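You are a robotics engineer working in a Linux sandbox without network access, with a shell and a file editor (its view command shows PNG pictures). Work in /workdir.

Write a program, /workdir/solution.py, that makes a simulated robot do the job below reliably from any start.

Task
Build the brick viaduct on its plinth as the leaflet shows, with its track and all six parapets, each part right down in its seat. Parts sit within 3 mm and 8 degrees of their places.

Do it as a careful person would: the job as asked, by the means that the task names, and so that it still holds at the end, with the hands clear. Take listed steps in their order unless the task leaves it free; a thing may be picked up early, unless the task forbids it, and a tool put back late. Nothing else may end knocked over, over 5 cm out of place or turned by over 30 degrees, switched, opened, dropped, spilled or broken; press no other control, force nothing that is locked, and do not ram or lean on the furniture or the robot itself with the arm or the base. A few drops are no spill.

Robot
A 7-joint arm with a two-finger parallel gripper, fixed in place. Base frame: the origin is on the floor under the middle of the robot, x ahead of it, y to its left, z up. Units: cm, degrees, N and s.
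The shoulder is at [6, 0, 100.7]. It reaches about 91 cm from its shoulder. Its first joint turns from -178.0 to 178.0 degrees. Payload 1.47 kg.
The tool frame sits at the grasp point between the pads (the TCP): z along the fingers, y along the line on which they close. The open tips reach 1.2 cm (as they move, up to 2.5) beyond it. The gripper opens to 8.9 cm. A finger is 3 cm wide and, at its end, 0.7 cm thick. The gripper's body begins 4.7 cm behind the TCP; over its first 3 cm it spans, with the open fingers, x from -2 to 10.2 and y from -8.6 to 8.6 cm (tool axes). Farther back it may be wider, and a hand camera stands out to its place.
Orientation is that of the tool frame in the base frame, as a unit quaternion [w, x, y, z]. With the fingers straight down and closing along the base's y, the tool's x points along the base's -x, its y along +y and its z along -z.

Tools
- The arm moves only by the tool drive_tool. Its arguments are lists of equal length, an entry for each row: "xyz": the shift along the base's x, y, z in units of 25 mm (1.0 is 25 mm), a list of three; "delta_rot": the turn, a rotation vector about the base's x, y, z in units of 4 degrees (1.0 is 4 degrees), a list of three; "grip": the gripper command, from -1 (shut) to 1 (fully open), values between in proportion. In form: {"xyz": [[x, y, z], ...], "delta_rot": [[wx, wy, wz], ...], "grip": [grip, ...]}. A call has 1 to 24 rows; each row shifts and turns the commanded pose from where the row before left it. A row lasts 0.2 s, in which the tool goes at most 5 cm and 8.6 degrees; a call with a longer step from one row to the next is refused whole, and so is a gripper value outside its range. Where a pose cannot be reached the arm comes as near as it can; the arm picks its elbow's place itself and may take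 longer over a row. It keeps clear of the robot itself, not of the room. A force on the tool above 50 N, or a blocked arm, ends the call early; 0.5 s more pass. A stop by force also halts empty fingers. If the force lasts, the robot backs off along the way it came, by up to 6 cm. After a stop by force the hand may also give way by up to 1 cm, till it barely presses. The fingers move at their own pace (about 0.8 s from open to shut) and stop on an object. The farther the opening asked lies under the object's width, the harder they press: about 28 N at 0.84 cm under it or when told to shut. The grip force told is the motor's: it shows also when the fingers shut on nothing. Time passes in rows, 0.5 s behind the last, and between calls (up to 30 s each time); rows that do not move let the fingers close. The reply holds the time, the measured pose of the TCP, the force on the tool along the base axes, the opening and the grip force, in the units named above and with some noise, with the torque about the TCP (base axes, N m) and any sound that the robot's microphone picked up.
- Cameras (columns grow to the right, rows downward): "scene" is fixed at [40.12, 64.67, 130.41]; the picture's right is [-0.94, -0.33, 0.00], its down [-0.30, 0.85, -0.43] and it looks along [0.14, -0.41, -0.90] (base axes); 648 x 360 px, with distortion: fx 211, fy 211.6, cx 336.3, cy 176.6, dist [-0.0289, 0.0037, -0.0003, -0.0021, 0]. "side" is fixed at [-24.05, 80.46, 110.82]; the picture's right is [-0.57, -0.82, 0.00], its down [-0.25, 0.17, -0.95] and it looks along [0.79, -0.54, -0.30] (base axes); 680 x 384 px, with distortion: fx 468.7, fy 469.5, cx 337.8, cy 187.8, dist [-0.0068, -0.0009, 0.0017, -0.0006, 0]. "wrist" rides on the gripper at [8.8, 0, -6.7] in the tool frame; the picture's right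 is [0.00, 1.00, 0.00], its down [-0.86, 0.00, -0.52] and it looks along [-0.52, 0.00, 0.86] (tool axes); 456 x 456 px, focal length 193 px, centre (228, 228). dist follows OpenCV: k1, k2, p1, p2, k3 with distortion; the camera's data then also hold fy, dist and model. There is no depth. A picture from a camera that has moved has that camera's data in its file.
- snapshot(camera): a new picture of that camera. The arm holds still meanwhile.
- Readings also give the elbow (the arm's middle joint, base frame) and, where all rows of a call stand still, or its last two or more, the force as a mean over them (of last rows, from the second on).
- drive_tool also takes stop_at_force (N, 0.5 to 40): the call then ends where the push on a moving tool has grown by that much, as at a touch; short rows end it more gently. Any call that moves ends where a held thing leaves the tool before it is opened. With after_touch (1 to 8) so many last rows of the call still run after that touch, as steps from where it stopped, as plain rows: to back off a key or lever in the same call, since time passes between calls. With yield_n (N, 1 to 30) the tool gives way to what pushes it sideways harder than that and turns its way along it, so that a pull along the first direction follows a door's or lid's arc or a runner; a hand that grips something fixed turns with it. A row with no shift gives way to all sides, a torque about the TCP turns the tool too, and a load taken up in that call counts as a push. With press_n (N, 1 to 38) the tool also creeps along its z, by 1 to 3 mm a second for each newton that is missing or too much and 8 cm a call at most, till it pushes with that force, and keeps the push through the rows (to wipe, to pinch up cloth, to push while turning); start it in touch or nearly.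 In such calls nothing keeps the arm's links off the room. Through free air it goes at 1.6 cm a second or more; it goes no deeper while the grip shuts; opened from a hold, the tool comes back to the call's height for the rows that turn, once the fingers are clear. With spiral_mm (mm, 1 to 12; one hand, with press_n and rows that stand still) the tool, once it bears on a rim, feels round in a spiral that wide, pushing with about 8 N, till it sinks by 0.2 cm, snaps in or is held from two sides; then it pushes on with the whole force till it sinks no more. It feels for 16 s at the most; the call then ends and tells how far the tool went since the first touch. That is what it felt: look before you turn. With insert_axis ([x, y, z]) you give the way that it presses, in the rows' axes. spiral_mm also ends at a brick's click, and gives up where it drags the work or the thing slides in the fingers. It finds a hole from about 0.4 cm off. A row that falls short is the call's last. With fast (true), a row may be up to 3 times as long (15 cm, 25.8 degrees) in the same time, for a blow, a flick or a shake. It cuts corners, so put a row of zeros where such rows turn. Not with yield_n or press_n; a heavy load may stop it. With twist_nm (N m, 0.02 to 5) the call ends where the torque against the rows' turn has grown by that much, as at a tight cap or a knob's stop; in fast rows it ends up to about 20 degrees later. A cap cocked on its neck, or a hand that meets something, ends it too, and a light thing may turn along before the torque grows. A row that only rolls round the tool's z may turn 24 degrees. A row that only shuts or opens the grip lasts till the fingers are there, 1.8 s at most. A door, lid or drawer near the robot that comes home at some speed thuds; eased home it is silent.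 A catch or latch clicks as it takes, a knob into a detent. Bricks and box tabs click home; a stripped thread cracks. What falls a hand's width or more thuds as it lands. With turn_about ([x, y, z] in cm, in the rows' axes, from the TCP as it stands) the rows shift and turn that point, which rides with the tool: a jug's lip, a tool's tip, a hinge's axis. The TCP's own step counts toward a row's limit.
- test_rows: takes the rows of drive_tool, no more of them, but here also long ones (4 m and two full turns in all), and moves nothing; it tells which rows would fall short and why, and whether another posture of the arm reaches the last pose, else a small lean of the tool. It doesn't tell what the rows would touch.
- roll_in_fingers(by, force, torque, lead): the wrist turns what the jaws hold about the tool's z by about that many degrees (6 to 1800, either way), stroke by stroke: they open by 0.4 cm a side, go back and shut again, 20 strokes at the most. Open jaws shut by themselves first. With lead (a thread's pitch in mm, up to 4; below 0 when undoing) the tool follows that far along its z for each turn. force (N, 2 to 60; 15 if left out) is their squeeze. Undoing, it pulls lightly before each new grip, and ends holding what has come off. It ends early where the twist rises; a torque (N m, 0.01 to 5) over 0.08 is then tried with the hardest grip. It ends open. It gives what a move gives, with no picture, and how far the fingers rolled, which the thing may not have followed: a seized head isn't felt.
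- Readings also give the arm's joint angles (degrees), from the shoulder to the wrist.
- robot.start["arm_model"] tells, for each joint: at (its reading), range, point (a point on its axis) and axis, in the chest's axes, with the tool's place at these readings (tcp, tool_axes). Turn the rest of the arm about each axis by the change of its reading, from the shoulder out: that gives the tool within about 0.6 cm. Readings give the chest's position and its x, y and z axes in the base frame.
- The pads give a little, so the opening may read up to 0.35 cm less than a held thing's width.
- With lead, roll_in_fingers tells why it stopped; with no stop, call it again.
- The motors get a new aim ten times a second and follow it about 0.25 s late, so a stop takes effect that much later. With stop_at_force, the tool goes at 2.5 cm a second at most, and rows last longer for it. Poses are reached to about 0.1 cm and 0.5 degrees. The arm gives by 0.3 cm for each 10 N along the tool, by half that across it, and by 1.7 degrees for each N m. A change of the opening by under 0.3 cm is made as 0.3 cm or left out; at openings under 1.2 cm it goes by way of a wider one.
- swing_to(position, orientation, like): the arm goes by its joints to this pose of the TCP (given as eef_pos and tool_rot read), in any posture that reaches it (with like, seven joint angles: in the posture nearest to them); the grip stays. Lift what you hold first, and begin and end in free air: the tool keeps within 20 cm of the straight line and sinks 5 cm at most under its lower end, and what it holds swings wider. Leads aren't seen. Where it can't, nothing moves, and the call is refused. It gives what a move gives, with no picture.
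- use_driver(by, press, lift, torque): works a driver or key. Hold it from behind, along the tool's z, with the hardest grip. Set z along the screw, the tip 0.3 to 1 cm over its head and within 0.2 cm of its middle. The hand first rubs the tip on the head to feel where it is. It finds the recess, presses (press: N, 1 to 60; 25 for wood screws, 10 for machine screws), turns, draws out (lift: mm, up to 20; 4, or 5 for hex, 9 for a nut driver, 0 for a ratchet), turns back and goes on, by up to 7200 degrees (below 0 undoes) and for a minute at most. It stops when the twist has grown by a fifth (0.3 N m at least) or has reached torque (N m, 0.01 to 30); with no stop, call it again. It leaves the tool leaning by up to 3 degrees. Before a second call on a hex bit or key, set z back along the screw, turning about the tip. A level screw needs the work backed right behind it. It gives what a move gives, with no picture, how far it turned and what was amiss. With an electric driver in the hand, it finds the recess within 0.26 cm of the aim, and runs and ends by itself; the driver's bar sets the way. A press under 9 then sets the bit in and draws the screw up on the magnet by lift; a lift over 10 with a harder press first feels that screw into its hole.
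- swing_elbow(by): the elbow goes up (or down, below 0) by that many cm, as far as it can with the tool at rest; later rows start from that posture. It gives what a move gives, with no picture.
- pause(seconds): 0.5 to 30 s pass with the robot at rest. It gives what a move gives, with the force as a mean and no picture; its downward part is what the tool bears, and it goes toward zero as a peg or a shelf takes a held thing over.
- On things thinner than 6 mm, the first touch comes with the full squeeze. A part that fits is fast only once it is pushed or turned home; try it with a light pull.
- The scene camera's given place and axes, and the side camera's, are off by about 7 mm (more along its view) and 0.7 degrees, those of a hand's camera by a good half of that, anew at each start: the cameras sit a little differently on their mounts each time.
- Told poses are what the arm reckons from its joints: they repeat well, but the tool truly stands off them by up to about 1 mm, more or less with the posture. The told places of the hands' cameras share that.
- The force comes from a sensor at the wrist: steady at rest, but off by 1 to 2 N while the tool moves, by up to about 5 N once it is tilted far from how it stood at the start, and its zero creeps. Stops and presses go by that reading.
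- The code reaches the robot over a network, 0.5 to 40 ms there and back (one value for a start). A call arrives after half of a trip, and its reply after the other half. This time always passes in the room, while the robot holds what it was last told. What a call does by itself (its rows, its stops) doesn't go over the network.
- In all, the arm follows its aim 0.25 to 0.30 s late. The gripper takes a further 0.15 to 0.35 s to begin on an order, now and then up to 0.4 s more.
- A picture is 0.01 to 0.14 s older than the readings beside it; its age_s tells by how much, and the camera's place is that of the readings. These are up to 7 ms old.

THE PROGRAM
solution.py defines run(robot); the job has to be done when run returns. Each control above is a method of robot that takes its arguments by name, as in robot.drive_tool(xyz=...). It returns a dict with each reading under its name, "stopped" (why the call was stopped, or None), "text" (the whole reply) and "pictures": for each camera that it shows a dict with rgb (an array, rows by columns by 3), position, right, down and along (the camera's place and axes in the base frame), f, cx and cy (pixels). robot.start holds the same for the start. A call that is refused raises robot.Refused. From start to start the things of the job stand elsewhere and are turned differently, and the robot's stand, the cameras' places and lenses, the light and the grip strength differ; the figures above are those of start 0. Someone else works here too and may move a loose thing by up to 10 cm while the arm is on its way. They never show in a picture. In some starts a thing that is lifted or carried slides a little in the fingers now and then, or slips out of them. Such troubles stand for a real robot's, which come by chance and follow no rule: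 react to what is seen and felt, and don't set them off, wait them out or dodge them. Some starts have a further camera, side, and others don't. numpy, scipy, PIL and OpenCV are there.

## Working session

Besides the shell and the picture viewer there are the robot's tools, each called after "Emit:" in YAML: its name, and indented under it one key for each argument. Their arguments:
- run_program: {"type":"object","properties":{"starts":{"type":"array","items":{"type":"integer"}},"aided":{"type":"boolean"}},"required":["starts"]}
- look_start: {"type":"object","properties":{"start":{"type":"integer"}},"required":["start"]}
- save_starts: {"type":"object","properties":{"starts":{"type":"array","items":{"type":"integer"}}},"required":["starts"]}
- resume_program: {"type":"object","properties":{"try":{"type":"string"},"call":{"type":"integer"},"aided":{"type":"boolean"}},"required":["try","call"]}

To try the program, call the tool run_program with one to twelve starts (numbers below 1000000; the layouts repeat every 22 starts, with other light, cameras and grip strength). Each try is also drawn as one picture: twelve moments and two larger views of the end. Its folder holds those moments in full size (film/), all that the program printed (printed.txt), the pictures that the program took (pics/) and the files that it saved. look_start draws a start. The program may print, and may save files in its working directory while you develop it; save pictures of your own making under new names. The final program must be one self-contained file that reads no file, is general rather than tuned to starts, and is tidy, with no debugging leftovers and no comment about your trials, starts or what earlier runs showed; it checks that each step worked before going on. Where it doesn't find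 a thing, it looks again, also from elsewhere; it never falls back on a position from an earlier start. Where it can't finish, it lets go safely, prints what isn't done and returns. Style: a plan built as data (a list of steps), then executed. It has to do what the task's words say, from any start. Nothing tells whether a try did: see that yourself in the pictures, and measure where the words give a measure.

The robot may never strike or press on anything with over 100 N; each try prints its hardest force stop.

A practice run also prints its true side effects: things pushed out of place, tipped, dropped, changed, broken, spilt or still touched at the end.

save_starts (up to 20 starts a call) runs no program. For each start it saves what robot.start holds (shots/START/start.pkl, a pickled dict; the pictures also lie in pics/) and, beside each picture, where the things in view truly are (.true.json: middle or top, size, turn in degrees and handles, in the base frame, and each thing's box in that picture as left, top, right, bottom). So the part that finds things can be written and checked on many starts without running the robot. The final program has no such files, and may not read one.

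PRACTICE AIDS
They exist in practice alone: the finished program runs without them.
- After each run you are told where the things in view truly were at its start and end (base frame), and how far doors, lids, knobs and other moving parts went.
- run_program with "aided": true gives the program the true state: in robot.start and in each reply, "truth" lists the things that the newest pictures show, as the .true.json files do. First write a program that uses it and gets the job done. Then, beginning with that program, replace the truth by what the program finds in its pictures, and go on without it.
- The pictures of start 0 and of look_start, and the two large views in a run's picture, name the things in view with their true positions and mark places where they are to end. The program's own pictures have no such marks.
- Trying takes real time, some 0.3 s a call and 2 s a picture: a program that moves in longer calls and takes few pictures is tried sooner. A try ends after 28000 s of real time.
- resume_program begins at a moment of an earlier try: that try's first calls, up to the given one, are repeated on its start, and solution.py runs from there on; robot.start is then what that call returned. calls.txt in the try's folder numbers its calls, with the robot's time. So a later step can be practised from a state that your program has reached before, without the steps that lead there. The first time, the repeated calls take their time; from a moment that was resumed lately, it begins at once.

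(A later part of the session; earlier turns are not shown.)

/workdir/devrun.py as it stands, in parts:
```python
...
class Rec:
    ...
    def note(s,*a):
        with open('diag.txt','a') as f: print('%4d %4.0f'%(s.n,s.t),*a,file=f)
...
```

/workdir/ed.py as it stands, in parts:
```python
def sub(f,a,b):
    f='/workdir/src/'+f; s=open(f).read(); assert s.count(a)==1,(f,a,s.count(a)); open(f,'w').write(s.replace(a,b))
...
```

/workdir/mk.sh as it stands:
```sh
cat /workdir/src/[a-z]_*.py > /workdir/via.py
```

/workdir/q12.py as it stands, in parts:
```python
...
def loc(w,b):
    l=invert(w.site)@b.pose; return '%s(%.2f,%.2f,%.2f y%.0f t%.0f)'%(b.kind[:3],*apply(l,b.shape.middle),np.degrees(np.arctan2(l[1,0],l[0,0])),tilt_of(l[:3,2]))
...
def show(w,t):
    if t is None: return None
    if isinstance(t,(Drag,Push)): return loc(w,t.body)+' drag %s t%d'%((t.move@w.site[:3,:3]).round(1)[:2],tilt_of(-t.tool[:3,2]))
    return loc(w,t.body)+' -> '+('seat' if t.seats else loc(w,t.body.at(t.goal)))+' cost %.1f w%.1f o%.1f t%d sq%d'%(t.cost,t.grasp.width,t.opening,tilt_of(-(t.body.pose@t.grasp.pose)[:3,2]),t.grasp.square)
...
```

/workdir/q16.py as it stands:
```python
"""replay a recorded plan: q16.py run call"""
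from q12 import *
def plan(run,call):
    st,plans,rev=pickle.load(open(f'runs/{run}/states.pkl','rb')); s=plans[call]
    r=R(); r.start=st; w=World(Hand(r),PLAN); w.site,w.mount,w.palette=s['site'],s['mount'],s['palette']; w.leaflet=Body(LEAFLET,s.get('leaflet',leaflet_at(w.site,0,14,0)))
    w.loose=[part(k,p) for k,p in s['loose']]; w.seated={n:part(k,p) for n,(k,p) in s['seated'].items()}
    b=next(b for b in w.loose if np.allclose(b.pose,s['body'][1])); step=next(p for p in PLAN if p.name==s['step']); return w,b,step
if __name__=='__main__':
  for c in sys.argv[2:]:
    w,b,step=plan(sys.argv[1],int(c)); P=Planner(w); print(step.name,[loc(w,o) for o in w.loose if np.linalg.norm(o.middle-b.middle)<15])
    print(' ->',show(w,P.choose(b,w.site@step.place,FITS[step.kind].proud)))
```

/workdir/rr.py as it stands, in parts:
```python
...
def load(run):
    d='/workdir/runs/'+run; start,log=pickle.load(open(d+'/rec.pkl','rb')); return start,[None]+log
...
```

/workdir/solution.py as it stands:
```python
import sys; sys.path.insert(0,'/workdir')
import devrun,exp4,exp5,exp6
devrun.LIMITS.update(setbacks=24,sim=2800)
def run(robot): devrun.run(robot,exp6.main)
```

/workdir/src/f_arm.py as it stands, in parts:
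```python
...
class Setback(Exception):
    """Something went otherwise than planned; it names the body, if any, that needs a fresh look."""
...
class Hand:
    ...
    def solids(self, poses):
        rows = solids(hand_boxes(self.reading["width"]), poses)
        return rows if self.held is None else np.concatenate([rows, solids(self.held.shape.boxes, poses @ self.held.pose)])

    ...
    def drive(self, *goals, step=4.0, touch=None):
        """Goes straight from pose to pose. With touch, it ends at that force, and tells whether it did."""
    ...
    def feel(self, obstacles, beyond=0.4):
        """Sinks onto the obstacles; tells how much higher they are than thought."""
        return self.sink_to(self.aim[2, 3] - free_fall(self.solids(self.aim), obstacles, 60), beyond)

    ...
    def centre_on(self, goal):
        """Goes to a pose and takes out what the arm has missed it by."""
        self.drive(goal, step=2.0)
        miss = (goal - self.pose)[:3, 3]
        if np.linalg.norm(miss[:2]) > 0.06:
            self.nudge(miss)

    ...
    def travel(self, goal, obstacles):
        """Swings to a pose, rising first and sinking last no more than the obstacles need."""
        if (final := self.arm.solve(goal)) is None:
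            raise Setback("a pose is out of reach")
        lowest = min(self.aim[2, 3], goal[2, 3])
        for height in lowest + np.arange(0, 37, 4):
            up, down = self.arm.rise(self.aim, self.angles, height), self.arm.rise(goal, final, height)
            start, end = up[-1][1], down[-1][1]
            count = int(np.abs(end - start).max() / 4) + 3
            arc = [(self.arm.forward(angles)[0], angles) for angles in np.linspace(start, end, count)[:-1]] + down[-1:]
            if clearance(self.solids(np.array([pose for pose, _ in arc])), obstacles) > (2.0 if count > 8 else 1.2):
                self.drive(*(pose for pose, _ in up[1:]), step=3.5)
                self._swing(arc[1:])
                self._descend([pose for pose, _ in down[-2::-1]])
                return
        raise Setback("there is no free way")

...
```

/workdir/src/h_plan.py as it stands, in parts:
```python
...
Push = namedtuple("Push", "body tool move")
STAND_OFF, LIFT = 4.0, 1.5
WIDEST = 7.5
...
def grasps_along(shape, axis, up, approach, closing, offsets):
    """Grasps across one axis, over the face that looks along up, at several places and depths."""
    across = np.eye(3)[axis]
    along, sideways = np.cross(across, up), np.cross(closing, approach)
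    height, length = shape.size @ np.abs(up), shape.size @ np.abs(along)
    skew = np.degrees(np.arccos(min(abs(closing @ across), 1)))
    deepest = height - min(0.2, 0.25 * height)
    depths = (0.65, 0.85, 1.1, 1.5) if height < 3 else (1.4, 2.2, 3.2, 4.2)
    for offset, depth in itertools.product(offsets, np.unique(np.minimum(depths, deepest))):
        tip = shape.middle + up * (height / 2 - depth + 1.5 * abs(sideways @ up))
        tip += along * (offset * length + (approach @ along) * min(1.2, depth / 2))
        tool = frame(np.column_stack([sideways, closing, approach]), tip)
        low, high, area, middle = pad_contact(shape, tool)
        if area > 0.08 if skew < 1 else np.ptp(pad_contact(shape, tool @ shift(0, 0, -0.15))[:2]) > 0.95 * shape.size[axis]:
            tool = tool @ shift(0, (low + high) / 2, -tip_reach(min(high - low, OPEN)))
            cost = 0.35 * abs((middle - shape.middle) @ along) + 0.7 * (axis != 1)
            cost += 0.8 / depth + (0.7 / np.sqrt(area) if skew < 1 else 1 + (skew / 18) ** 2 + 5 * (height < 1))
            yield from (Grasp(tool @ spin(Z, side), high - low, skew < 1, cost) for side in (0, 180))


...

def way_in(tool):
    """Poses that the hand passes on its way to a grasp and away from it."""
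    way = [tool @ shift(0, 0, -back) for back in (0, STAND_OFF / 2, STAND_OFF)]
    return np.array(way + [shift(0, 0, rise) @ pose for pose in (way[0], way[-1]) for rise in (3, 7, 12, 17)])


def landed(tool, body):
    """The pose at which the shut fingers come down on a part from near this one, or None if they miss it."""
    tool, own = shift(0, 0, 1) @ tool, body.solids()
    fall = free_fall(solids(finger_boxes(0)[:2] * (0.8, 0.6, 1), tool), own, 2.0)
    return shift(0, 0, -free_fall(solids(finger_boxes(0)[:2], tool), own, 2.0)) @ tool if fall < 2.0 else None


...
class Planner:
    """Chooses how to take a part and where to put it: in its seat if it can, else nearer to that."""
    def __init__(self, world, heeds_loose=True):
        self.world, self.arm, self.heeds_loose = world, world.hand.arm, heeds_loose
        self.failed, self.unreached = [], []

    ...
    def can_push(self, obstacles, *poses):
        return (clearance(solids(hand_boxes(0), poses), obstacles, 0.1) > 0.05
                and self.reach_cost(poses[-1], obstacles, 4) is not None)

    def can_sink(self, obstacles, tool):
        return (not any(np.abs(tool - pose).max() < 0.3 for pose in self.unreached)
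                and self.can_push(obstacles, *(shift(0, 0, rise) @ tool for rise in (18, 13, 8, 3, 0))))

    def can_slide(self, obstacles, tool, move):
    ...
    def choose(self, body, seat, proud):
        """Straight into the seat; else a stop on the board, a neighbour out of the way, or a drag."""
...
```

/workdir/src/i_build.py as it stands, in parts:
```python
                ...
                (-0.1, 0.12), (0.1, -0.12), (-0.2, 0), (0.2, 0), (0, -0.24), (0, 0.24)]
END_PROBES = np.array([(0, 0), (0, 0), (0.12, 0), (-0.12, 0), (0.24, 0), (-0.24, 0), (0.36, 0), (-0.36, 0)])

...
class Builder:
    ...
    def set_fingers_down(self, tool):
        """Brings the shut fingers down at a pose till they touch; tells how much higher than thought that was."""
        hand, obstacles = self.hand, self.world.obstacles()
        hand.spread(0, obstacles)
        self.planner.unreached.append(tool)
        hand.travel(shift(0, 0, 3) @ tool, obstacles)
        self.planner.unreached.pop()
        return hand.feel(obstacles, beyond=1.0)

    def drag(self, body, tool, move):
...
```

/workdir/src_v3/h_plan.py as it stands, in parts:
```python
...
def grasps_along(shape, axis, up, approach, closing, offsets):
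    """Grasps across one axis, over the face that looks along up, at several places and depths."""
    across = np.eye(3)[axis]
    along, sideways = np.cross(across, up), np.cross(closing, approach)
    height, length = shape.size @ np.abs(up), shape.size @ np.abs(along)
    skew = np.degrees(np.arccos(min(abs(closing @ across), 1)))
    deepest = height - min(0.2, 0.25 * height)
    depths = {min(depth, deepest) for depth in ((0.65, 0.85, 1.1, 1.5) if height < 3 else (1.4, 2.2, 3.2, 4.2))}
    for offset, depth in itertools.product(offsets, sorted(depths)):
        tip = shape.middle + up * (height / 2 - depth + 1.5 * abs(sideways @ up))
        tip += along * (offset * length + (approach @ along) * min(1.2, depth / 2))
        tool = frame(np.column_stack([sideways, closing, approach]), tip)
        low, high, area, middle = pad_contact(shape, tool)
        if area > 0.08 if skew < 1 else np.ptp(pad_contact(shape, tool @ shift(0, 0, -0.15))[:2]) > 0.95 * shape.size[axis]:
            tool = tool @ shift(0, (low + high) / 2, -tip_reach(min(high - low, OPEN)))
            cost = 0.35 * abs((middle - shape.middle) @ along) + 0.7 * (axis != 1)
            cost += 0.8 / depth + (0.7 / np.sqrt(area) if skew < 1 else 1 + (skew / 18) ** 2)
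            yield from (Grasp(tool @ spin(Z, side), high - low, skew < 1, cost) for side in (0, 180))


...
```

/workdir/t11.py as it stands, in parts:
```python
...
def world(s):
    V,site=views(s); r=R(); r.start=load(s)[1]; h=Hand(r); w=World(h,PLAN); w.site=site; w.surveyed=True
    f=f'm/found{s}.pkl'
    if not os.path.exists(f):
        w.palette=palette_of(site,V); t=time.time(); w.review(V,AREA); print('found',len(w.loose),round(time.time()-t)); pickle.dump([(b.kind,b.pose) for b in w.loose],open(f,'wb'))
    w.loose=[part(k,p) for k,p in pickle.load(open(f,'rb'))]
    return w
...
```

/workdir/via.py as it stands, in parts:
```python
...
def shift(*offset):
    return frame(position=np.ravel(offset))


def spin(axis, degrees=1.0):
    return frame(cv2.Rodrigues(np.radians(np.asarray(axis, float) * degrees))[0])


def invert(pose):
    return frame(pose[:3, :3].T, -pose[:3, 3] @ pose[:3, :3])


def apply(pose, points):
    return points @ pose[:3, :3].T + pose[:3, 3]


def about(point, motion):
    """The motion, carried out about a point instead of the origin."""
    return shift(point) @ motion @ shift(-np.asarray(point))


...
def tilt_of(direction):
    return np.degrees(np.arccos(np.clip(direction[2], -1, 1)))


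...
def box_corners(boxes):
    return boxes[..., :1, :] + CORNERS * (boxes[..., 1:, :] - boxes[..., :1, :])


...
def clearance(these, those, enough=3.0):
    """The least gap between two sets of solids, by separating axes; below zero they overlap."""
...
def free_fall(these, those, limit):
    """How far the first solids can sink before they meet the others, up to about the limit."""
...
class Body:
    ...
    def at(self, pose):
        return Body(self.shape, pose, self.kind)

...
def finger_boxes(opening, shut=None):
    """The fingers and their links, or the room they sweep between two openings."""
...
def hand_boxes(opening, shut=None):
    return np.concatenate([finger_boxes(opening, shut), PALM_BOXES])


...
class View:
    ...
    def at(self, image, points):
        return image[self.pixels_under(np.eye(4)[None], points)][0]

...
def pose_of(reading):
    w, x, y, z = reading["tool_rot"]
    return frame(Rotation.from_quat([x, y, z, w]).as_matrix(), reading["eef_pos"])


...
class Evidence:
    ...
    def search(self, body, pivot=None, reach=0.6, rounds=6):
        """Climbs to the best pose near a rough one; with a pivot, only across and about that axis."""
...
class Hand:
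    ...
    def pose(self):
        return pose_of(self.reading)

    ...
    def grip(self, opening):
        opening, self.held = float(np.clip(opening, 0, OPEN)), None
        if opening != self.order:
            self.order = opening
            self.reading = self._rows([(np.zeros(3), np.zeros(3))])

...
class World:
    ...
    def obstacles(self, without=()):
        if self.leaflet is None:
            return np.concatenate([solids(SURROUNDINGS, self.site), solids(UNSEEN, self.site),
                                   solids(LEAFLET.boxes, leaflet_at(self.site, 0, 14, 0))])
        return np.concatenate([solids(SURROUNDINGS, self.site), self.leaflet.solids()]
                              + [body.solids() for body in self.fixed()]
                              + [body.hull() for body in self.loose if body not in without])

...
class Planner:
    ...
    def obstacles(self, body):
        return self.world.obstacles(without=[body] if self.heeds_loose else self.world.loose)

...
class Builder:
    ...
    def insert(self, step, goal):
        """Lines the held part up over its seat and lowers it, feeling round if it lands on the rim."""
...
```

```bash
cd /workdir && cp -r src src_v8 && python - <<'E'
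from q16 import *
import rr
np.set_printoptions(suppress=True,precision=2)
st,log=rr.load('032_start17')
w,b,step=plan('032_start17',797)
print(loc(w,b), (invert(w.site)@b.pose).round(2))
for c in (801,803,804,805):
    p=invert(w.site)@pose_of(log[c][2]); print(c,p[:3,:3].round(2).tolist()); 
    t=apply(p,box_corners(finger_boxes(0)[:2]).reshape(-1,3)); print(t[np.argsort(t[:,2])[:8]])
    print(log[c][2]['wrist_force'],log[c][2]['text'][:300] if 'text' in log[c][2] else '')
E
grep -l drag runs/*/diag.txt | while read f; do echo $f $(grep -c "PLAN.*drag" $f); done
```

```text
par(-0.29,-4.17,2.49 y-1 t90) [[ 1.   -0.   -0.01 -0.28]
 [-0.01 -0.   -1.   -3.32]
 [ 0.    1.   -0.    2.49]
 [ 0.    0.    0.    1.  ]]
801 [[1.0, -0.01, 0.01], [-0.01, -0.78, 0.62], [0.0, -0.62, -0.79]]
[[ 1.34 -5.61  5.26]
 [ 4.34 -5.64  5.26]
 [ 1.35 -4.99  5.74]
 [ 1.35 -4.99  5.74]
 [ 4.35 -5.03  5.74]
 [ 4.35 -5.03  5.74]
 [ 1.33 -6.23  6.04]
 [ 4.33 -6.26  6.05]]
[0.8, -0.5, -1.1] t: 1280.0
eef_pos: [46.15, 21.62, 82.8]
tool_rot: [-0.302, 0.871, -0.367, 0.128]
wrist_force: [0.8, -0.5, -1.1]
ft_torque: [0.12, 0.0, 0.09]
width: 0.0
grip_force: 22.6
joint angles: [51.3, 4.9, -18.7, 142.2, 119.1, 9.6, -37.7]
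elbow: [12.0, 4.81, 129.5]
joints allow a turn about the tool's z of: [2
803 [[1.0, -0.01, 0.01], [-0.01, -0.79, 0.62], [-0.0, -0.62, -0.79]]
[[ 4.24 -5.73  1.64]
 [ 1.24 -5.69  1.64]
 [ 4.25 -5.12  2.12]
 [ 4.25 -5.12  2.12]
 [ 1.25 -5.08  2.12]
 [ 1.25 -5.08  2.12]
 [ 4.23 -6.35  2.42]
 [ 1.23 -6.31  2.42]]
[0.6, -0.5, -0.7] t: 1285.8
eef_pos: [46.02, 21.63, 79.18]
tool_rot: [-0.302, 0.871, -0.367, 0.127]
wrist_force: [0.6, -0.5, -0.7]
ft_torque: [0.09, -0.01, 0.07]
width: 0.0
grip_force: 22.6
joint angles: [47.6, 11.3, -16.6, 140.5, 130.7, 14.0, -49.9]
elbow: [14.29, 6.89, 128.41]
joints allow a turn about the tool's z
804 [[1.0, -0.01, 0.01], [-0.01, -0.79, 0.62], [-0.0, -0.62, -0.79]]
[[ 4.25 -5.74  1.63]
 [ 1.25 -5.7   1.63]
 [ 4.25 -5.12  2.11]
 [ 4.25 -5.12  2.11]
 [ 1.25 -5.09  2.11]
 [ 1.25 -5.09  2.11]
 [ 4.24 -6.35  2.41]
 [ 1.24 -6.32  2.41]]
[0.4, -0.8, 1.4] t: 1286.6
eef_pos: [46.02, 21.62, 79.17]
tool_rot: [-0.302, 0.871, -0.367, 0.127]
wrist_force: [0.4, -0.8, 1.4]
ft_torque: [0.16, 0.0, 0.1]
width: 0.0
grip_force: 22.2
joint angles: [47.6, 11.3, -16.7, 140.5, 130.8, 14.1, -50.0]
elbow: [14.29, 6.89, 128.41]
joints allow a turn about the tool's z of:
805 [[1.0, -0.01, 0.01], [-0.02, -0.78, 0.63], [0.0, -0.63, -0.78]]
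[[ -3.9  -10.73  -0.2 ]
 [ -0.9  -10.78  -0.19]
 [ -3.89 -10.12   0.29]
 [ -3.89 -10.12   0.29]
 [ -0.89 -10.17   0.3 ]
 [ -0.89 -10.17   0.3 ]
 [ -3.91 -11.36   0.58]
 [ -0.91 -11.41   0.59]]
[4.2, -0.5, 4.1] t: 1290.2
eef_pos: [38.8, 21.69, 77.34]
tool_rot: [-0.305, 0.869, -0.368, 0.13]
wrist_force: [4.2, -0.5, 4.1]
ft_torque: [0.21, -0.11, 0.06]
width: 0.0
grip_force: 22.6
joint angles: [54.0, 6.3, -19.1, 150.2, 153.2, 16.3, -70.1]
elbow: [12.21, 5.6, 129.31]
joints allow a turn about the tool's z of: 
runs/017_start1/diag.txt 0
runs/017_start12/diag.txt 0
runs/017_start4/diag.txt 0
runs/017_start7/diag.txt 0
runs/018_start12/diag.txt 1
runs/018_start19/diag.txt 6
runs/019_start12/diag.txt 1
runs/019_start13/diag.txt 2
runs/019_start19/diag.txt 1
runs/019_start4/diag.txt 2
runs/020_start13/diag.txt 3
runs/020_start18/diag.txt 1
runs/020_start19/diag.txt 2
runs/020_start7/diag.txt 2
runs/021_start26/diag.txt 2
runs/024_start111/diag.txt 1
runs/024_start119/diag.txt 1
runs/026_start0/diag.txt 2
runs/026_start122/diag.txt 1
runs/026_start8/diag.txt 1
runs/027_start110/diag.txt 21
runs/027_start119/diag.txt 13
runs/027_start18/diag.txt 9
runs/027_start21/diag.txt 13
runs/029_start119/diag.txt 1
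runs/029_start21/diag.txt 1
runs/031_start122/diag.txt 2
runs/031_start17/diag.txt 1
runs/031_start201/diag.txt 1
runs/031_start6/diag.txt 4
runs/032_start122/diag.txt 1
runs/032_start17/diag.txt 37
```

```bash
cd /workdir && python - <<'E'
from ed import *
sub('h_plan.py','''    return np.array(way + [shift(0, 0, rise) @ pose for pose in (way[0], way[-1]) for rise in (3, 7, 12, 17)])
''','''    return np.array(way + [shift(0, 0, rise) @ pose for pose in (way[0], way[-1]) for rise in rises_for(tool)])
''')
sub('h_plan.py','''def way_in(tool):
''','''def rises_for(tool):
    """Heights at which to check a way straight up; a slanted finger could catch on a ledge between coarse ones."""
    return (3, 7, 12, 17) if tilt_of(-tool[:3, 2]) < 4 else np.arange(1.2, 18, 1.2)


def way_in(tool):
''')
sub('h_plan.py','''    fall = free_fall(solids(finger_boxes(0)[:2] * (0.8, 0.6, 1), tool), own, 2.0)
    return shift(0, 0, -free_fall(solids(finger_boxes(0)[:2], tool), own, 2.0)) @ tool if fall < 2.0 else None
''','''    inner, whole = (free_fall(solids(finger_boxes(0)[:2] * share, tool), own, 2.0) for share in ((0.8, 0.6, 1), 1))
    return shift(0, 0, -whole) @ tool if inner < 2.0 and whole < 1.6 else None
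''')
sub('h_plan.py','''        return (not any(np.abs(tool - pose).max() < 0.3 for pose in self.unreached)
                and self.can_push(obstacles, *(shift(0, 0, rise) @ tool for rise in (18, 13, 8, 3, 0))))
''','''        """Whether the shut hand can come in to over a pose and sink to it; no pose is tried twice."""
        way = [shift(0, 0, rise) @ tool @ shift(0, 0, -STAND_OFF) for rise in rises_for(tool)]
        way += [shift(0, 0, HOVER) @ tool @ shift(0, 0, -back) for back in (STAND_OFF, STAND_OFF / 2, 0)]
        return not any(np.abs(tool - pose).max() < 0.3 for pose in self.tried) and self.can_push(obstacles, *way, tool)
''')
sub('h_plan.py','STAND_OFF, LIFT = 4.0, 1.5','STAND_OFF, LIFT, HOVER = 4.0, 1.5, 1.0')
sub('h_plan.py','self.failed, self.unreached = [], []','self.failed, self.tried = [], []')
sub('i_build.py','''        self.planner.unreached.append(tool)
        hand.travel(shift(0, 0, 3) @ tool, obstacles)
        self.planner.unreached.pop()
        return hand.feel(obstacles, beyond=1.0)
''','''        self.planner.tried.append(tool)
        hand.travel(shift(0, 0, HOVER) @ tool @ shift(0, 0, -STAND_OFF), obstacles)
        if hand.drive(shift(0, 0, HOVER) @ tool, step=0.4, touch=4):
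            raise Setback("the fingers met something on their way down")
        return hand.feel(obstacles, beyond=1.0)
''')
sub('h_plan.py','''    deepest = height - min(0.2, 0.25 * height)
''','''    if height < 1 and abs(closing @ up) > 0.1:
        return
    deepest = height - min(0.2, 0.25 * height)
''')
sub('f_arm.py','''        if np.linalg.norm(miss[:2]) > 0.06:''','''        if np.linalg.norm(miss[:2]) > 0.13:''')
sub('i_build.py','''END_PROBES = np.array([(0, 0), (0, 0), (0.12, 0), (-0.12, 0), (0.24, 0), (-0.24, 0), (0.36, 0), (-0.36, 0)])''',
'''END_PROBES = np.outer((0, 0, -0.07, 0.07, -0.14, 0.14, -0.04, 0.04, -0.24, 0.24, -0.36, 0.36), (1, 0))''')
sub('f_arm.py','''            if clearance(self.solids(np.array([pose for pose, _ in arc])), obstacles) > (2.0 if count > 8 else 1.2):
''','''            way_down = [shift(0, 0, rise) @ pose for pose, _ in down[:-1] for rise in (0.75, 1.5, 2.25, 3)]
            if way_down and clearance(solids(hand_boxes(self.reading["width"]), way_down), obstacles, 0) < -0.05:
                break
            if clearance(self.solids(np.array([pose for pose, _ in arc])), obstacles) > (2.0 if count > 8 else 1.2):
''')
E
sh mk.sh; time python q16.py 032_start17 797 845 994 876 752;  time python q16.py 032_start6 893 496 693 765 857
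```

```text
near right parapet ['par(-0.29,-4.17,2.49 y-1 t90)']
 -> par(-0.29,-4.17,2.49 y-1 t90) drag [ 5.3 -5.3] t27
near right parapet ['par(-0.27,-3.91,2.49 y2 t90)']
 -> par(-0.27,-3.91,2.49 y2 t90) drag [-1.6 -5.8] t38
near middle parapet ['par(-0.28,-3.91,2.49 y2 t90)']
 -> par(-0.28,-3.91,2.49 y2 t90) drag [-1.6 -5.8] t37
near middle parapet ['par(-0.27,-3.91,2.49 y2 t90)', 'par(0.09,-1.54,13.66 y0 t73)']
 -> par(0.09,-1.54,13.66 y0 t73) -> par(-36.00,-4.50,4.39 y30 t90) cost 9.4 w1.7 o2.9 t25 sq1
near middle parapet ['par(44.11,-10.02,0.55 y15 t15)']
 -> par(44.11,-10.02,0.55 y15 t15) -> seat cost 2.3 w0.6 o2.4 t5 sq1
near right parapet ['par(45.38,-4.22,-0.91 y81 t90)']
 -> par(45.38,-4.22,-0.91 y81 t90) -> par(-33.00,-14.50,4.39 y-60 t90) cost 13.8 w1.9 o2.6 t32 sq0
far middle parapet ['par(0.38,1.78,13.66 y-3 t78)']
 -> par(0.38,1.78,13.66 y-3 t78) -> par(-33.00,-7.00,4.39 y-150 t90) cost 8.0 w1.7 o3.5 t21 sq1
near left parapet ['par(-9.50,-1.51,13.68 y-2 t76)']
 -> par(-9.50,-1.51,13.68 y-2 t76) -> par(-27.00,-14.50,4.39 y60 t90) cost 8.4 w1.7 o3.5 t33 sq1
near left parapet ['par(-33.02,-6.94,4.39 y33 t90)', 'par(-27.01,-14.48,4.39 y-35 t90)']
 -> par(-27.01,-14.48,4.39 y-35 t90) -> par(33.00,5.50,0.85 y60 t0) cost 5.7 w0.6 o2.4 t46 sq1
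near middle parapet ['par(-33.01,-14.38,4.39 y-83 t90)']
 -> par(-33.01,-14.38,4.39 y-83 t90) -> seat cost 6.4 w0.6 o2.4 t58 sq1
real	0m9.360s
user	0m9.186s
sys	0m0.156s

real	0m7.114s
user	0m7.048s
sys	0m0.058s
```

```bash
cd /workdir && python - <<'E'
from ed import *
sub('h_plan.py','''    if height < 1 and abs(closing @ up) > 0.1:
        return
''','''    if height < 1 and skew >= 1:
        return
''')
sub('h_plan.py','''1 + (skew / 18) ** 2 + 5 * (height < 1))''','''1 + (skew / 18) ** 2)''')
E
sh mk.sh; time python q16.py 032_start6 893; python - <<'E'
from q16 import *
np.set_printoptions(suppress=True,precision=2)
for c in (797,845):
    w,b,step=plan('032_start17',c); P=Planner(w)
    for i in range(5):
        t=P.choose(b,w.site@step.place,0)
        if t is None: print(None); break
        p=invert(w.site)@t.tool; tips=apply(p,box_corners(finger_boxes(0)[:2]).reshape(-1,3)); low=tips[np.argsort(tips[:,2])[:2]]
        print(show(w,t),'z',p[:3,2],'y',p[:3,1],low.tolist() and low.round(2).tolist()); P.tried.append(t.tool)
E
./dq.sh 032_start201 | cut -c1-140; ./dq.sh 032_start122 | cut -c1-140
```

```text
near right parapet ['par(45.38,-4.22,-0.91 y81 t90)']
 -> par(45.38,-4.22,-0.91 y81 t90) -> par(-33.00,-14.50,0.29 y126 t90) cost 20.6 w1.7 o2.4 t9 sq1
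par(-0.29,-4.17,2.49 y-1 t90) drag [ 5.3 -5.3] t27 z [ 0.01  0.45 -0.89] y [-1.    0.01 -0.  ] [[-1.07, -4.16, 2.78], [-0.29, -4.17, 2.78]]
par(-0.29,-4.17,2.49 y-1 t90) drag [ 5.3 -5.3] t38 z [ 0.01  0.62 -0.79] y [-1.    0.01 -0.  ] [[-1.07, -4.16, 2.78], [-0.29, -4.17, 2.78]]
par(-0.29,-4.17,2.49 y-1 t90) drag [-5.3 -5.3] t37 z [ 0.01  0.62 -0.79] y [-0.01 -0.79 -0.62] [[1.26, -5.69, 2.27], [4.26, -5.72, 2.27]]
par(-0.29,-4.17,2.49 y-1 t90) drag [-5.3 -5.3] t38 z [ 0.01  0.62 -0.79] y [-1.    0.01 -0.  ] [[1.98, -5.7, 2.27], [2.76, -5.71, 2.27]]
par(-0.29,-4.17,2.49 y-1 t90) drag [ 5.3 -5.3] t18 z [ 0.    0.31 -0.95] y [-1.    0.01 -0.  ] [[-1.09, -5.66, 2.57], [-0.31, -5.67, 2.57]]
par(-0.27,-3.91,2.49 y2 t90) drag [ 1.6 -5.8] t26 z [-0.01  0.45 -0.89] y [-1.   -0.03 -0.  ] [[-1.05, -3.93, 2.78], [-0.27, -3.91, 2.78]]
par(-0.27,-3.91,2.49 y2 t90) drag [-1.6 -5.8] t38 z [-0.02  0.62 -0.79] y [-1.   -0.03 -0.  ] [[-1.05, -3.93, 2.78], [-0.27, -3.91, 2.78]]
par(-0.27,-3.91,2.49 y2 t90) drag [-1.6 -5.8] t18 z [-0.01  0.31 -0.95] y [-1.   -0.03 -0.  ] [[-1.01, -5.43, 2.57], [-0.23, -5.41, 2.57]]
par(-0.27,-3.91,2.49 y2 t90) drag [-1.6 -5.8] t37 z [-0.02  0.62 -0.79] y [ 0.02 -0.79 -0.62] [[-1.73, -5.45, 2.28], [1.27, -5.36, 2.28]]
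par(-0.27,-3.91,2.49 y2 t90) drag [-1.6 -5.8] t38 z [-0.02  0.62 -0.79] y [-1.   -0.03 -0.  ] [[-1.01, -5.43, 2.28], [-0.23, -5.41, 2.28]]
== /workdir/runs/032_start201
 64 129 insert [0,1] gap 0.72 seat [-0.01,-0.03]
 86 166 P abu(-54.0,-14.97,1.40 y120 t90) seat cost 6.1 w3.1 o5.0 t70>20 sq1
 110 200 insert [0,1] gap 0.94 seat [-0.01,0.01]
 115 204 insert [0,2] gap 0.83 seat [-0.02,0.02]
 120 208 insert [0,3] gap 0.86 seat [-0.0,0.01]
 125 212 insert [0,4] gap 0.96 seat [-0.0,-0.0]
 130 216 insert [0,5] gap 0.94 seat [-0.01,0.01]
 311 484 insert [1,0] gap 0.8 seat [-0.0,0.07]
 316 488 insert [2,0] gap 0.82 seat [-0.01,0.06]
 384 587 P tra(-8.4,-15.50,1.08 y0 t0) seat cost 3.8 w2.5 o4.3 t10>10 sq1
 434 662 insert [0,1] gap 0.34 seat [-0.01,0.05]
 490 746 DROP over seat far right parapet
 490 746 !! the parapet has left the fingers
 500 762 P par(9.5,1.74,13.68 y-3 t80) par(-36.00,5.50,4.39 y90 t90) cost 9.5 w1.7 o2.9 t21>70 sq1
 508 779 !! the fingers missed the parapet
 519 794 P par(9.6,1.59,13.66 y-2 t77) par(-36.00,-2.00,4.39 y90 t90) cost 11.3 w1.7 o2.9 t24>70 sq1
 534 828 STOP the held thing left the tool; the commanded pose is now the measured one
 534 828 !! the parapet has left the fingers
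 631 968 P par(44.9,-15.68,-0.35 y67 t0) seat cost 3.8 w0.6 o2.4 t20>20 sq1
 648 998 DROP over seat near middle parapet
 648 998 !! the parapet has left the fingers
 676 1049 judge par(0.2,-1.87,13.60 y0 t0) 0 [-inf,-inf] e[0.04,-0.14,0.01] t73
 676 1049 !! the near middle parapet is not right in its seat
 687 1063 P par(0.2,-1.68,13.64 y1 t76) par(-36.00,5.50,4.39 y-90 t90) cost 9.6 w1.7 o2.9 t25>70 sq1
 693 1078 gauge 0.1
 695 1080 !! the fingers missed the parapet
 705 1096 P par(0.2,-2.06,13.61 y-4 t79) par(-36.00,5.50,4.39 y-90 t90) cost 9.4 w1.7 o3.5 t22>70 sq1
 712 1108 gauge 0.16
 717 1112 hold [0.11,0.06,0.05] [0.0,-0.1,-0.2] [0.75,0.55,0.71,0.64,0.46] e[-0.12,0.07,0.08] t78
 725 1128 stand par(-35.9,5.51,4.52 y-168 t90) 0.14
 785 1212 P par(-35.9,5.57,4.39 y175 t90) seat cost 7.0 w0.6 o2.4 t58>32 sq1
 828 1272 P par(-17.8,8.19,0.85 y63 t0) seat cost 3.0 w0.6 o2.4 t10>10 sq1
 833 1281 sight [-0.02,0.07,-0.0] 0.37 e[-0.09,-0.01,0.06] t180
 833 1281 !! the parapet is not where it was
 847 1301 P par(-17.7,8.17,0.85 y64 t0) seat cost 4.4 w0.6 o2.4 t0>0 sq1
 852 1311 sight [-0.01,0.05,-0.0] 0.47 e[-0.04,-0.02,0.06] t180
 861 1327 DROP over seat near right parapet
 861 1327 !! the parapet has left the fingers
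 872 1339 P par(9.4,-1.06,13.88 y-0 t84) par(-36.00,5.50,4.39 y120 t90) cost 9.4 w1.7 o2.9 t21>70 sq1
 880 1356 !! the fingers missed the parapet
 881 1357 STOP stopped in row 3: the held thing left the tool; the commanded pose is now the measured one
 890 1368 P par(9.5,-1.37,13.64 y5 t102) par(-36.00,5.50,4.39 y120 t90) cost 10.1 w1.7 o3.5 t32>58 sq1
 975 1507 P par(-36.0,5.44,4.39 y-121 t90) seat cost 6.9 w0.6 o2.4 t58>32 sq1
1021 1573 !! the viaduct is built
== /workdir/runs/032_start122
 393 648 DROP over seat far middle parapet
 393 648 !! the parapet has left the fingers
 404 664 P par(-0.1,1.32,13.84 y0 t82) par(-33.00,0.50,4.39 y120 t90) cost 8.1 w1.7 o3.5 t22>70 sq1
 411 678 gauge -0.21
 424 697 stand par(-33.0,0.50,4.59 y-33 t90) 0.2
 529 866 DROP over seat near left parapet
 529 866 !! the parapet has left the fingers
 540 883 P par(-9.2,-1.62,13.67 y-2 t76) par(-36.00,-14.50,4.39 y90 t90) cost 8.4 w1.7 o3.5 t34>58 sq1
 560 917 stand par(-35.9,-14.50,4.48 y-31 t90) 0.1
 612 1000 P par(-35.5,-14.73,4.39 y-74 t90) seat cost 6.9 w0.6 o2.4 t58>32 sq1
 648 1061 P par(-33.3,0.74,4.39 y-36 t90) seat cost 7.1 w0.6 o2.4 t70>20 sq1
 669 1092 DROP over seat near middle parapet
 669 1092 !! the parapet has left the fingers
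 680 1109 P par(-0.5,-1.50,13.68 y-4 t73) par(-33.00,0.50,4.39 y-90 t90) cost 9.6 w1.7 o2.9 t25>70 sq1
 691 1128 STOP the held thing left the tool; the commanded pose is now the measured one
 691 1128 !! the parapet has left the fingers
 765 1241 P par(-16.3,10.49,0.29 y3 t90) par(-33.00,0.50,4.39 y90 t90) cost 8.0 w1.7 o3.5 t20>70 sq1
 800 1288 P par(-32.9,0.54,4.39 y82 t90) seat cost 7.0 w0.6 o2.4 t58>32 sq1
 826 1326 insert [0,1] gap 0.38 seat [-0.0,0.01]
 855 1364 P par(45.0,-5.35,-0.91 y109 t90) par(-33.00,0.50,4.39 y-150 t90) cost 16.2 w2.2 o3.4 t32>62 sq0
 865 1383 !! the fingers missed the parapet
 880 1404 P par(44.5,-5.35,-0.91 y95 t90) drag [3.5,-13.0] t27
 897 1442 P par(47.9,-16.28,-0.91 y95 t90) par(-33.00,0.50,4.39 y-150 t90) cost 12.8 w1.9 o3.7 t32>59 sq0
 907 1461 !! the fingers missed the parapet
 919 1479 P par(47.0,-16.21,-0.91 y88 t90) par(-33.00,0.50,4.39 y-150 t90) cost 9.8 w1.7 o3.5 t44>46 sq1
 924 1490 sight [0.06,-0.02,-0.01] 0.49 e[0.01,-0.05,-0.01] t89
 954 1537 P par(-32.8,0.43,4.39 y-156 t90) seat cost 6.4 w0.6 o2.4 t58>32 sq1
1000 1613 !! the viaduct is built
real	0m18.876s
user	0m18.736s
sys	0m0.107s
```

```bash
cd /workdir && python - <<'E'
from q12 import *
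import rr,glob,os,re
for d in sorted(glob.glob('runs/02[1-9]*')+glob.glob('runs/03[12]*')):
    if not os.path.exists(d+'/states.pkl'): continue
    L=open(d+'/diag.txt').read().split('\n')
    drops={l.split()[0] for l in L if 'DROP' in l}
    ev=[(int(l.split()[0]),l.split('!! the ')[1].split()[0],i) for i,l in enumerate(L) if 'has left the fingers' in l and l.split()[0] not in drops]
    if not ev: print(d[5:],'-'); continue
    st,log=rr.load(d[5:]); _,plans,_=pickle.load(open(d+'/states.pkl','rb')); site=plans[min(plans)]['site']
    out=[]
    for c,k,i in ev:
        pl=next(l for l in L[i::-1] if 'PLAN' in l); m=re.search(r'\((-?[\d.]+), ?(-?[\d.]+), ?(-?[\d.]+)',pl)
        n,kk,o=log[c]; p=apply(invert(site),np.array(o['eef_pos']))
        out.append('%s %s from(%.0f,%.0f,%.0f) at(%.0f,%.0f,%.0f)'%(k[:3],n[:2],*map(float,m.groups()),*p))
    print(d[5:],'; '.join(out))
E
```

```text
021_start23 -
021_start24 -
021_start26 -Traceback (most recent call last):
  File "<stdin>", line 7, in <module>
IndexError: list index out of range
```

```bash
cd /workdir && cat > q27.py <<'E'
from q12 import *
import rr,glob,os,re
for d in sorted(glob.glob('runs/'+sys.argv[1])):
    if not os.path.exists(d+'/states.pkl'): continue
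    L=open(d+'/diag.txt').read().split('\n')
    drops={l.split()[0] for l in L if 'DROP' in l}
    ev=[(int(l.split()[0]),l.split('the ')[1].split()[0],i) for i,l in enumerate(L) if 'has left the fingers' in l and '!!' in l and l.split()[0] not in drops]
    if not ev: print(d[5:],'-'); continue
    st,log=rr.load(d[5:]); _,plans,_=pickle.load(open(d+'/states.pkl','rb')); site=plans[min(plans)]['site']
    out=[]
    for c,k,i in ev:
        pl=next(l for l in L[i::-1] if 'PLAN' in l); m=re.search(r'\((-?[\d.]+), ?(-?[\d.]+), ?(-?[\d.]+)',pl)
        n,kk,o=log[c]; p=apply(invert(site),np.array(o['eef_pos']))
        out.append('%s %s from(%.0f,%.0f,%.0f) at(%.0f,%.0f,%.0f)'%(k[:3],n[:2],*map(float,m.groups()),*p))
    print(d[5:],'; '.join(out))
E
python q27.py '02[1-9]*'; python q27.py '03[12]*'
```

```text
021_start23 -
021_start24 -
021_start26 -
021_start42 fin dr from(-37,-13,5) at(-37,-13,26)
024_start110 fin sw from(-9,-15,1) at(-7,-0,21)
024_start111 fin dr from(-42,-12,1) at(-42,-12,20)
024_start119 fin sw from(43,6,2) at(32,6,23); fin sw from(-40,-20,1) at(-4,0,20)
024_start123 fin sw from(-28,-13,1) at(-30,-1,22); fin dr from(-28,-1,1) at(-28,-1,15)
025_start11 fin dr from(-24,5,6) at(-24,5,29); fin dr from(9,-16,1) at(9,-16,15); fin sw from(46,-3,-0) at(15,5,24)
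025_start16 fin dr from(26,6,2) at(25,6,18)
025_start5 -
025_start7 -
026_start0 fin dr from(28,-7,1) at(28,-7,5)
026_start122 -
026_start14 -
026_start17 -
026_start5 -
026_start6 fin dr from(-41,0,5) at(-39,-2,26); fin dr from(26,-17,1) at(26,-17,5)
026_start8 fin dr from(30,-2,2) at(30,-2,20); fin sw from(8,-16,1) at(-7,0,21); fin sw from(36,9,1) at(18,9,25)
026_start9 fin dr from(-23,8,5) at(-23,8,27); fin sw from(23,-1,2) at(16,1,22); fin dr from(43,6,2) at(42,5,7); fin dr from(30,3,2) at(29,1,21); fin sw from(-40,-20,1) at(-0,0,20); fin dr from(26,-17,1) at(26,-17,21); fin dr from(26,-9,1) at(26,-9,20); fin sw from(26,-6,0) at(14,-1,24)
027_start110 arc dr from(43,-2,2) at(43,-2,13); dec dr from(-45,-13,-0) at(-46,-13,14); par dr from(-11,-10,1) at(-33,-12,9)
027_start119 abu sw from(-24,-4,6) at(-19,-2,31); abu sw from(-24,0,6) at(13,1,30); pie dr from(-45,-6,4) at(-45,-6,25); arc dr from(31,-2,2) at(31,-2,19); tra sw from(-38,-5,0) at(-17,4,20); par sw from(25,-6,0) at(-16,2,23)
027_start18 -
027_start21 pie dr from(-21,0,5) at(-21,0,23); tra sw from(8,-15,1) at(-9,0,21)
029_start110 dec sw from(-22,-14,1) at(-10,-0,20)
029_start119 -
029_start18 -
029_start21 abu dr from(-38,7,6) at(-37,4,30); dec dr from(-22,-14,1) at(-22,-14,20)
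031_start122 -
031_start17 -
031_start201 par sw from(-10,1,14) at(-11,2,23)
031_start6 tra sw from(-8,-15,1) at(-1,-7,21); par dr from(41,-11,1) at(41,-11,5)
032_start122 par sw from(-1,-2,14) at(-21,3,24)
032_start17 abu sw from(-41,7,6) at(-14,11,18); abu sw from(-31,10,6) at(13,1,17)
032_start201 par sw from(10,2,14) at(-22,5,20)
032_start6 -
```

```bash
cd /workdir && cat > exp7.py <<'E'
"""recovery practice: parapets dropped just outside the deck's edge"""
import numpy as np
def main(via,rec):
    g=np.random.default_rng(int(rec.start['pictures']['wrist']['rgb'].sum())); insert=via.Builder.insert; done=set()
    par=set(g.choice([s.name for s in via.PLAN if s.kind=='parapet'],4,replace=False))
    def ins(self,step,goal):
        if step.name not in done and step.name in par:
            done.add(step.name); h=self.hand; S=self.world.site[:3,:3]
            s=np.sign(step.place[1,3]); pose=via.shift(S@(g.uniform(-2,2),s*g.uniform(0.9,1.6),2.5))@via.about(goal[:3,3],via.spin(S[:,2],g.uniform(-8,8)))@goal
            h.travel(pose@via.invert(h.held.pose),self.world.obstacles())
            lost=h.load; h.grip(h.reading['width']+1); rec.note('DROP over seat',step.name); raise via.Setback('the %s has left the fingers'%step.kind,lost)
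        return insert(self,step,goal)
    via.Builder.insert=ins
    via.run(rec)
E
cat mkdev.sh; sh mkdev.sh 60 4000 exp7.main; cat solution.py
```

```text
# mkdev.sh [setbacks sim [exp-call]]
sh /workdir/mk.sh; cat > /workdir/solution.py <<F
import sys; sys.path.insert(0,'/workdir')
import devrun,exp4,exp5,exp6
devrun.LIMITS.update(setbacks=${1:-30},sim=${2:-3500})
def run(robot): devrun.run(robot,${3:-None})
F
import sys; sys.path.insert(0,'/workdir')
import devrun,exp4,exp5,exp6
devrun.LIMITS.update(setbacks=60,sim=4000)
def run(robot): devrun.run(robot,exp7.main)
```

```bash
cd /workdir && sed -i 's/import devrun,exp4,exp5,exp6/import devrun,exp4,exp5,exp6,exp7/' mkdev.sh && sh mkdev.sh 40 3000 exp7.main; cat solution.py
```

```text
import sys; sys.path.insert(0,'/workdir')
import devrun,exp4,exp5,exp6,exp7
devrun.LIMITS.update(setbacks=40,sim=3000)
def run(robot): devrun.run(robot,exp7.main)
```

Emit:
run_program:
  starts: [17,6,122,201]
  aided: true

```text
start 17: the program ran to its end; ended at 2899 s after 1671 calls; force stops 0; side effects: none; picture: runs/033_start17/film.png
truly, at the start (base frame, cm): viaduct abutment middle [25.0, 62.3, 81.6], turned -143.0 degrees; viaduct pier middle [23.6, 54.3, 80.6], turned 37.0 degrees; viaduct track middle [31.8, 23.3, 76.3], turned -45.0 degrees; viaduct abutment middle [31.5, 45.8, 81.6], turned -97.0 degrees; viaduct pier middle [19.1, 50.6, 80.6], turned -29.0 degrees; viaduct track middle [43.8, 11.3, 76.3], turned -45.0 degrees; viaduct arch middle [71.4, 14.8, 77.6], turned -45.0 degrees; deck slab middle [6.7, 43.9, 75.8], turned -33.0 degrees; parapet wall middle [71.9, -0.5, 76.2], turned 48.0 degrees; parapet wall middle [63.2, -10.2, 76.4], turned -45.0 degrees; viaduct arch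 middle [86.3, 3.9, 77.0], turned -51.0 degrees; deck slab middle [14.3, 36.1, 75.8], turned -147.0 degrees; parapet wall middle [57.7, 1.0, 76.4], turned -45.0 degrees; parapet wall middle [66.0, -7.4, 76.4], turned -45.0 degrees; viaduct arch middle [78.9, -4.9, 77.0], turned 159.0 degrees; deck slab middle [23.3, 33.9, 75.8], turned 45.0 degrees
truly, at the end (base frame, cm): viaduct abutment middle [59.0, 18.0, 83.0], turned 135.0 degrees; viaduct pier middle [45.7, 31.5, 82.0], turned -45.0 degrees; viaduct track middle [53.6, 23.6, 88.5], turned -45.0 degrees; viaduct abutment middle [38.5, 38.6, 83.0], turned -45.0 degrees; viaduct pier middle [52.0, 25.1, 82.0], turned -45.0 degrees; viaduct track middle [44.1, 33.1, 88.5], turned -45.0 degrees; viaduct arch middle [42.5, 34.7, 85.2], turned -45.0 degrees; deck slab middle [48.8, 28.4, 87.8], turned -45.0 degrees; parapet wall middle [52.6, 29.7, 78.2], turned 132.0 degrees; parapet wall middle [40.9, 33.1, 88.8], turned -45.0 degrees; viaduct arch middle [55.2, 22.0, 85.2], turned -45.0 degrees; deck slab middle [42.5, 34.7, 87.8], turned 135.0 degrees; parapet wall middle [44.1, 36.4, 88.8], turned -45.0 degrees; parapet wall middle [56.9, 23.6, 88.8], turned -45.0 degrees; viaduct arch middle [48.8, 28.3, 85.2], turned 135.0 degrees; deck slab middle [55.2, 22.0, 87.8], turned -45.0 degrees
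the pier has left the fingers
the parapet has left the fingers
the parapet has left the fingers
the parapet has left the fingers
the parapet can be neither grasped nor pushed
the parapet can be neither grasped nor pushed
CAP
calls 1671 sim 2899 real 2645 cpu 427

start 6: the program ran to its end; ended at 3006 s after 1622 calls; force stops 0; side effects: none; picture: runs/033_start6/film.png
truly, at the start (base frame, cm): viaduct abutment middle [16.9, 52.4, 81.6], turned 138.0 degrees; viaduct pier middle [16.7, 68.2, 80.6], turned -12.0 degrees; viaduct track middle [28.3, 33.9, 76.3], turned -45.0 degrees; viaduct abutment middle [28.1, 62.4, 81.6], turned 31.0 degrees; viaduct pier middle [27.4, 51.5, 80.6], turned 104.0 degrees; viaduct track middle [40.3, 21.9, 76.3], turned -45.0 degrees; viaduct arch middle [67.9, 25.5, 77.6], turned -45.0 degrees; deck slab middle [6.3, 60.2, 75.8], turned 22.0 degrees; parapet wall middle [51.3, 8.8, 76.4], turned -45.0 degrees; parapet wall middle [59.7, 0.4, 76.4], turned -45.0 degrees; viaduct arch middle [79.8, 12.8, 77.6], turned 41.0 degrees; deck slab middle [9.3, 46.9, 75.8], turned 39.0 degrees; parapet wall middle [68.9, 10.1, 76.0], turned -142.0 degrees; parapet wall middle [66.3, 2.0, 76.0], turned -46.0 degrees; viaduct arch middle [61.6, 12.7, 77.6], turned -144.0 degrees; deck slab middle [19.8, 44.5, 75.8], turned 45.0 degrees
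truly, at the end (base frame, cm): viaduct abutment middle [55.5, 28.6, 83.0], turned 134.0 degrees; viaduct pier middle [42.1, 42.1, 82.0], turned -45.0 degrees; viaduct track middle [50.2, 34.1, 88.5], turned -45.0 degrees; viaduct abutment middle [35.0, 49.1, 83.0], turned -45.0 degrees; viaduct pier middle [48.5, 35.7, 82.0], turned 135.0 degrees; viaduct track middle [40.5, 43.8, 88.5], turned -45.0 degrees; viaduct arch middle [39.0, 45.3, 85.2], turned -45.0 degrees; deck slab middle [45.3, 39.0, 87.8], turned -45.0 degrees; parapet wall middle [40.6, 46.9, 88.8], turned -45.0 degrees; parapet wall middle [46.7, 42.7, 78.2], turned -45.0 degrees; viaduct arch middle [51.7, 32.6, 85.2], turned -45.0 degrees; deck slab middle [39.0, 45.3, 87.8], turned -45.0 degrees; parapet wall middle [37.3, 43.7, 88.8], turned -45.0 degrees; viaduct arch middle [45.3, 38.9, 85.2], turned 135.0 degrees; deck slab middle [51.7, 32.6, 87.8], turned 135.0 degrees; parapet wall middle [46.9, 40.6, 88.8], turned -45.0 degrees
the parapet has left the fingers
the parapet has left the fingers
the parapet can be neither grasped nor pushed
the parapet has left the fingers
the parapet can be neither grasped nor pushed
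the parapet can be neither grasped nor pushed
CAP
calls 1623 sim 3006 real 2957 cpu 515

start 122: the program ran to its end; ended at 2997 s after 1667 calls; force stops 0; side effects: none; picture: runs/033_start122/film.png
truly, at the start (base frame, cm): viaduct abutment middle [39.0, 37.9, 81.6], turned -54.0 degrees; viaduct pier middle [32.5, 44.7, 80.6], turned -137.0 degrees; viaduct track middle [38.9, 16.3, 76.3], turned -45.0 degrees; viaduct abutment middle [38.9, 47.4, 81.6], turned -45.0 degrees; viaduct pier middle [45.5, 43.2, 80.6], turned -140.0 degrees; viaduct track middle [50.9, 4.2, 76.3], turned -45.0 degrees; viaduct arch middle [78.5, 7.8, 77.6], turned -45.0 degrees; deck slab middle [28.8, 50.7, 75.8], turned -139.0 degrees; parapet wall middle [61.9, -8.9, 76.4], turned -45.0 degrees; parapet wall middle [70.3, -17.3, 76.4], turned -45.0 degrees; viaduct arch middle [84.2, -2.2, 77.6], turned 130.0 degrees; deck slab middle [24.4, 32.9, 75.8], turned 45.0 degrees; parapet wall middle [64.8, -6.1, 76.4], turned -45.0 degrees; parapet wall middle [84.0, -14.5, 74.3], turned 64.0 degrees; viaduct arch middle [71.5, 3.2, 77.6], turned 106.0 degrees; deck slab middle [30.4, 26.9, 75.8], turned 45.0 degrees
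truly, at the end (base frame, cm): viaduct abutment middle [66.1, 10.9, 83.0], turned 135.0 degrees; viaduct pier middle [59.0, 18.0, 82.0], turned 135.0 degrees; viaduct track middle [60.6, 16.4, 88.5], turned -45.0 degrees; viaduct abutment middle [45.6, 31.4, 83.0], turned -45.0 degrees; viaduct pier middle [52.7, 24.4, 82.0], turned 135.0 degrees; viaduct track middle [51.0, 26.0, 88.5], turned -45.0 degrees; viaduct arch middle [55.8, 21.2, 85.2], turned -45.0 degrees; deck slab middle [55.8, 21.2, 87.8], turned 135.0 degrees; parapet wall middle [51.0, 29.2, 88.8], turned -45.0 degrees; parapet wall middle [56.9, 24.7, 78.2], turned -46.0 degrees; viaduct arch middle [62.2, 14.8, 85.2], turned 135.0 degrees; deck slab middle [49.5, 27.6, 87.8], turned 135.0 degrees; parapet wall middle [47.8, 26.0, 88.8], turned -45.0 degrees; parapet wall middle [77.7, -26.6, 74.3], turned 64.0 degrees; viaduct arch middle [49.5, 27.6, 85.2], turned 135.0 degrees; deck slab middle [62.2, 14.8, 87.8], turned -45.0 degrees
the parapet has left the fingers
the parapet has left the fingers
the parapet can be neither grasped nor pushed
the parapet has left the fingers
the parapet can be neither grasped nor pushed
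the parapet can be neither grasped nor pushed
CAP
calls 1667 sim 2997 real 2859 cpu 536

start 201: the program ran to its end; ended at 3001 s after 1794 calls; force stops 0; side effects: none; picture: runs/033_start201/film.png
truly, at the start (base frame, cm): viaduct abutment middle [54.2, 14.2, 81.6], turned 30.0 degrees; viaduct pier middle [52.4, 1.9, 80.6], turned 13.0 degrees; viaduct track middle [34.0, -16.0, 76.3], turned -90.0 degrees; viaduct abutment middle [34.6, 29.5, 76.5], turned 30.0 degrees; viaduct pier middle [53.9, 8.1, 80.6], turned -94.0 degrees; viaduct track middle [34.0, -33.0, 76.3], turned -90.0 degrees; viaduct arch middle [51.4, -50.9, 77.6], turned -174.0 degrees; deck slab middle [31.3, 15.8, 75.8], turned -94.0 degrees; parapet wall middle [32.5, -50.1, 76.4], turned -90.0 degrees; parapet wall middle [33.8, -69.5, 74.8], turned -22.0 degrees; viaduct arch middle [56.0, -61.5, 77.6], turned -90.0 degrees; deck slab middle [35.5, 6.0, 75.8], turned 0.0 degrees; parapet wall middle [36.5, -50.1, 76.4], turned -90.0 degrees; parapet wall middle [36.5, -61.9, 76.4], turned -90.0 degrees; viaduct arch middle [47.4, -61.5, 77.6], turned 69.0 degrees; deck slab middle [37.5, -2.7, 75.8], turned -2.0 degrees
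truly, at the end (base frame, cm): viaduct abutment middle [49.5, -9.9, 83.0], turned -90.0 degrees; viaduct pier middle [49.5, -29.0, 82.0], turned 90.0 degrees; viaduct track middle [49.5, -31.3, 88.5], turned -91.0 degrees; viaduct abutment middle [49.5, -39.0, 83.0], turned 89.0 degrees; viaduct pier middle [49.5, -20.0, 82.0], turned -90.0 degrees; viaduct track middle [49.5, -17.6, 88.3], turned -90.0 degrees; viaduct arch middle [49.6, -15.5, 85.2], turned -90.0 degrees; deck slab middle [49.5, -33.5, 87.8], turned -90.0 degrees; parapet wall middle [60.3, -26.5, 75.5], turned -26.0 degrees; parapet wall middle [42.2, -14.9, 75.8], turned -89.0 degrees; viaduct arch middle [49.5, -33.5, 85.2], turned -90.0 degrees; deck slab middle [47.2, -14.0, 80.2], turned -82.0 degrees; parapet wall middle [55.4, -26.5, 76.0], turned -95.0 degrees; parapet wall middle [40.0, -21.9, 75.5], turned 70.0 degrees; viaduct arch middle [49.5, -24.6, 85.2], turned 90.0 degrees; deck slab middle [49.5, -24.5, 87.8], turned -90.0 degrees
the parapet has left the fingers
the parapet has left the fingers
the parapet has left the fingers
the fingers met something on their way down
there is no free way
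the track can be neither grasped nor pushed
CAP
calls 1795 sim 3001 real 2825 cpu 485
```

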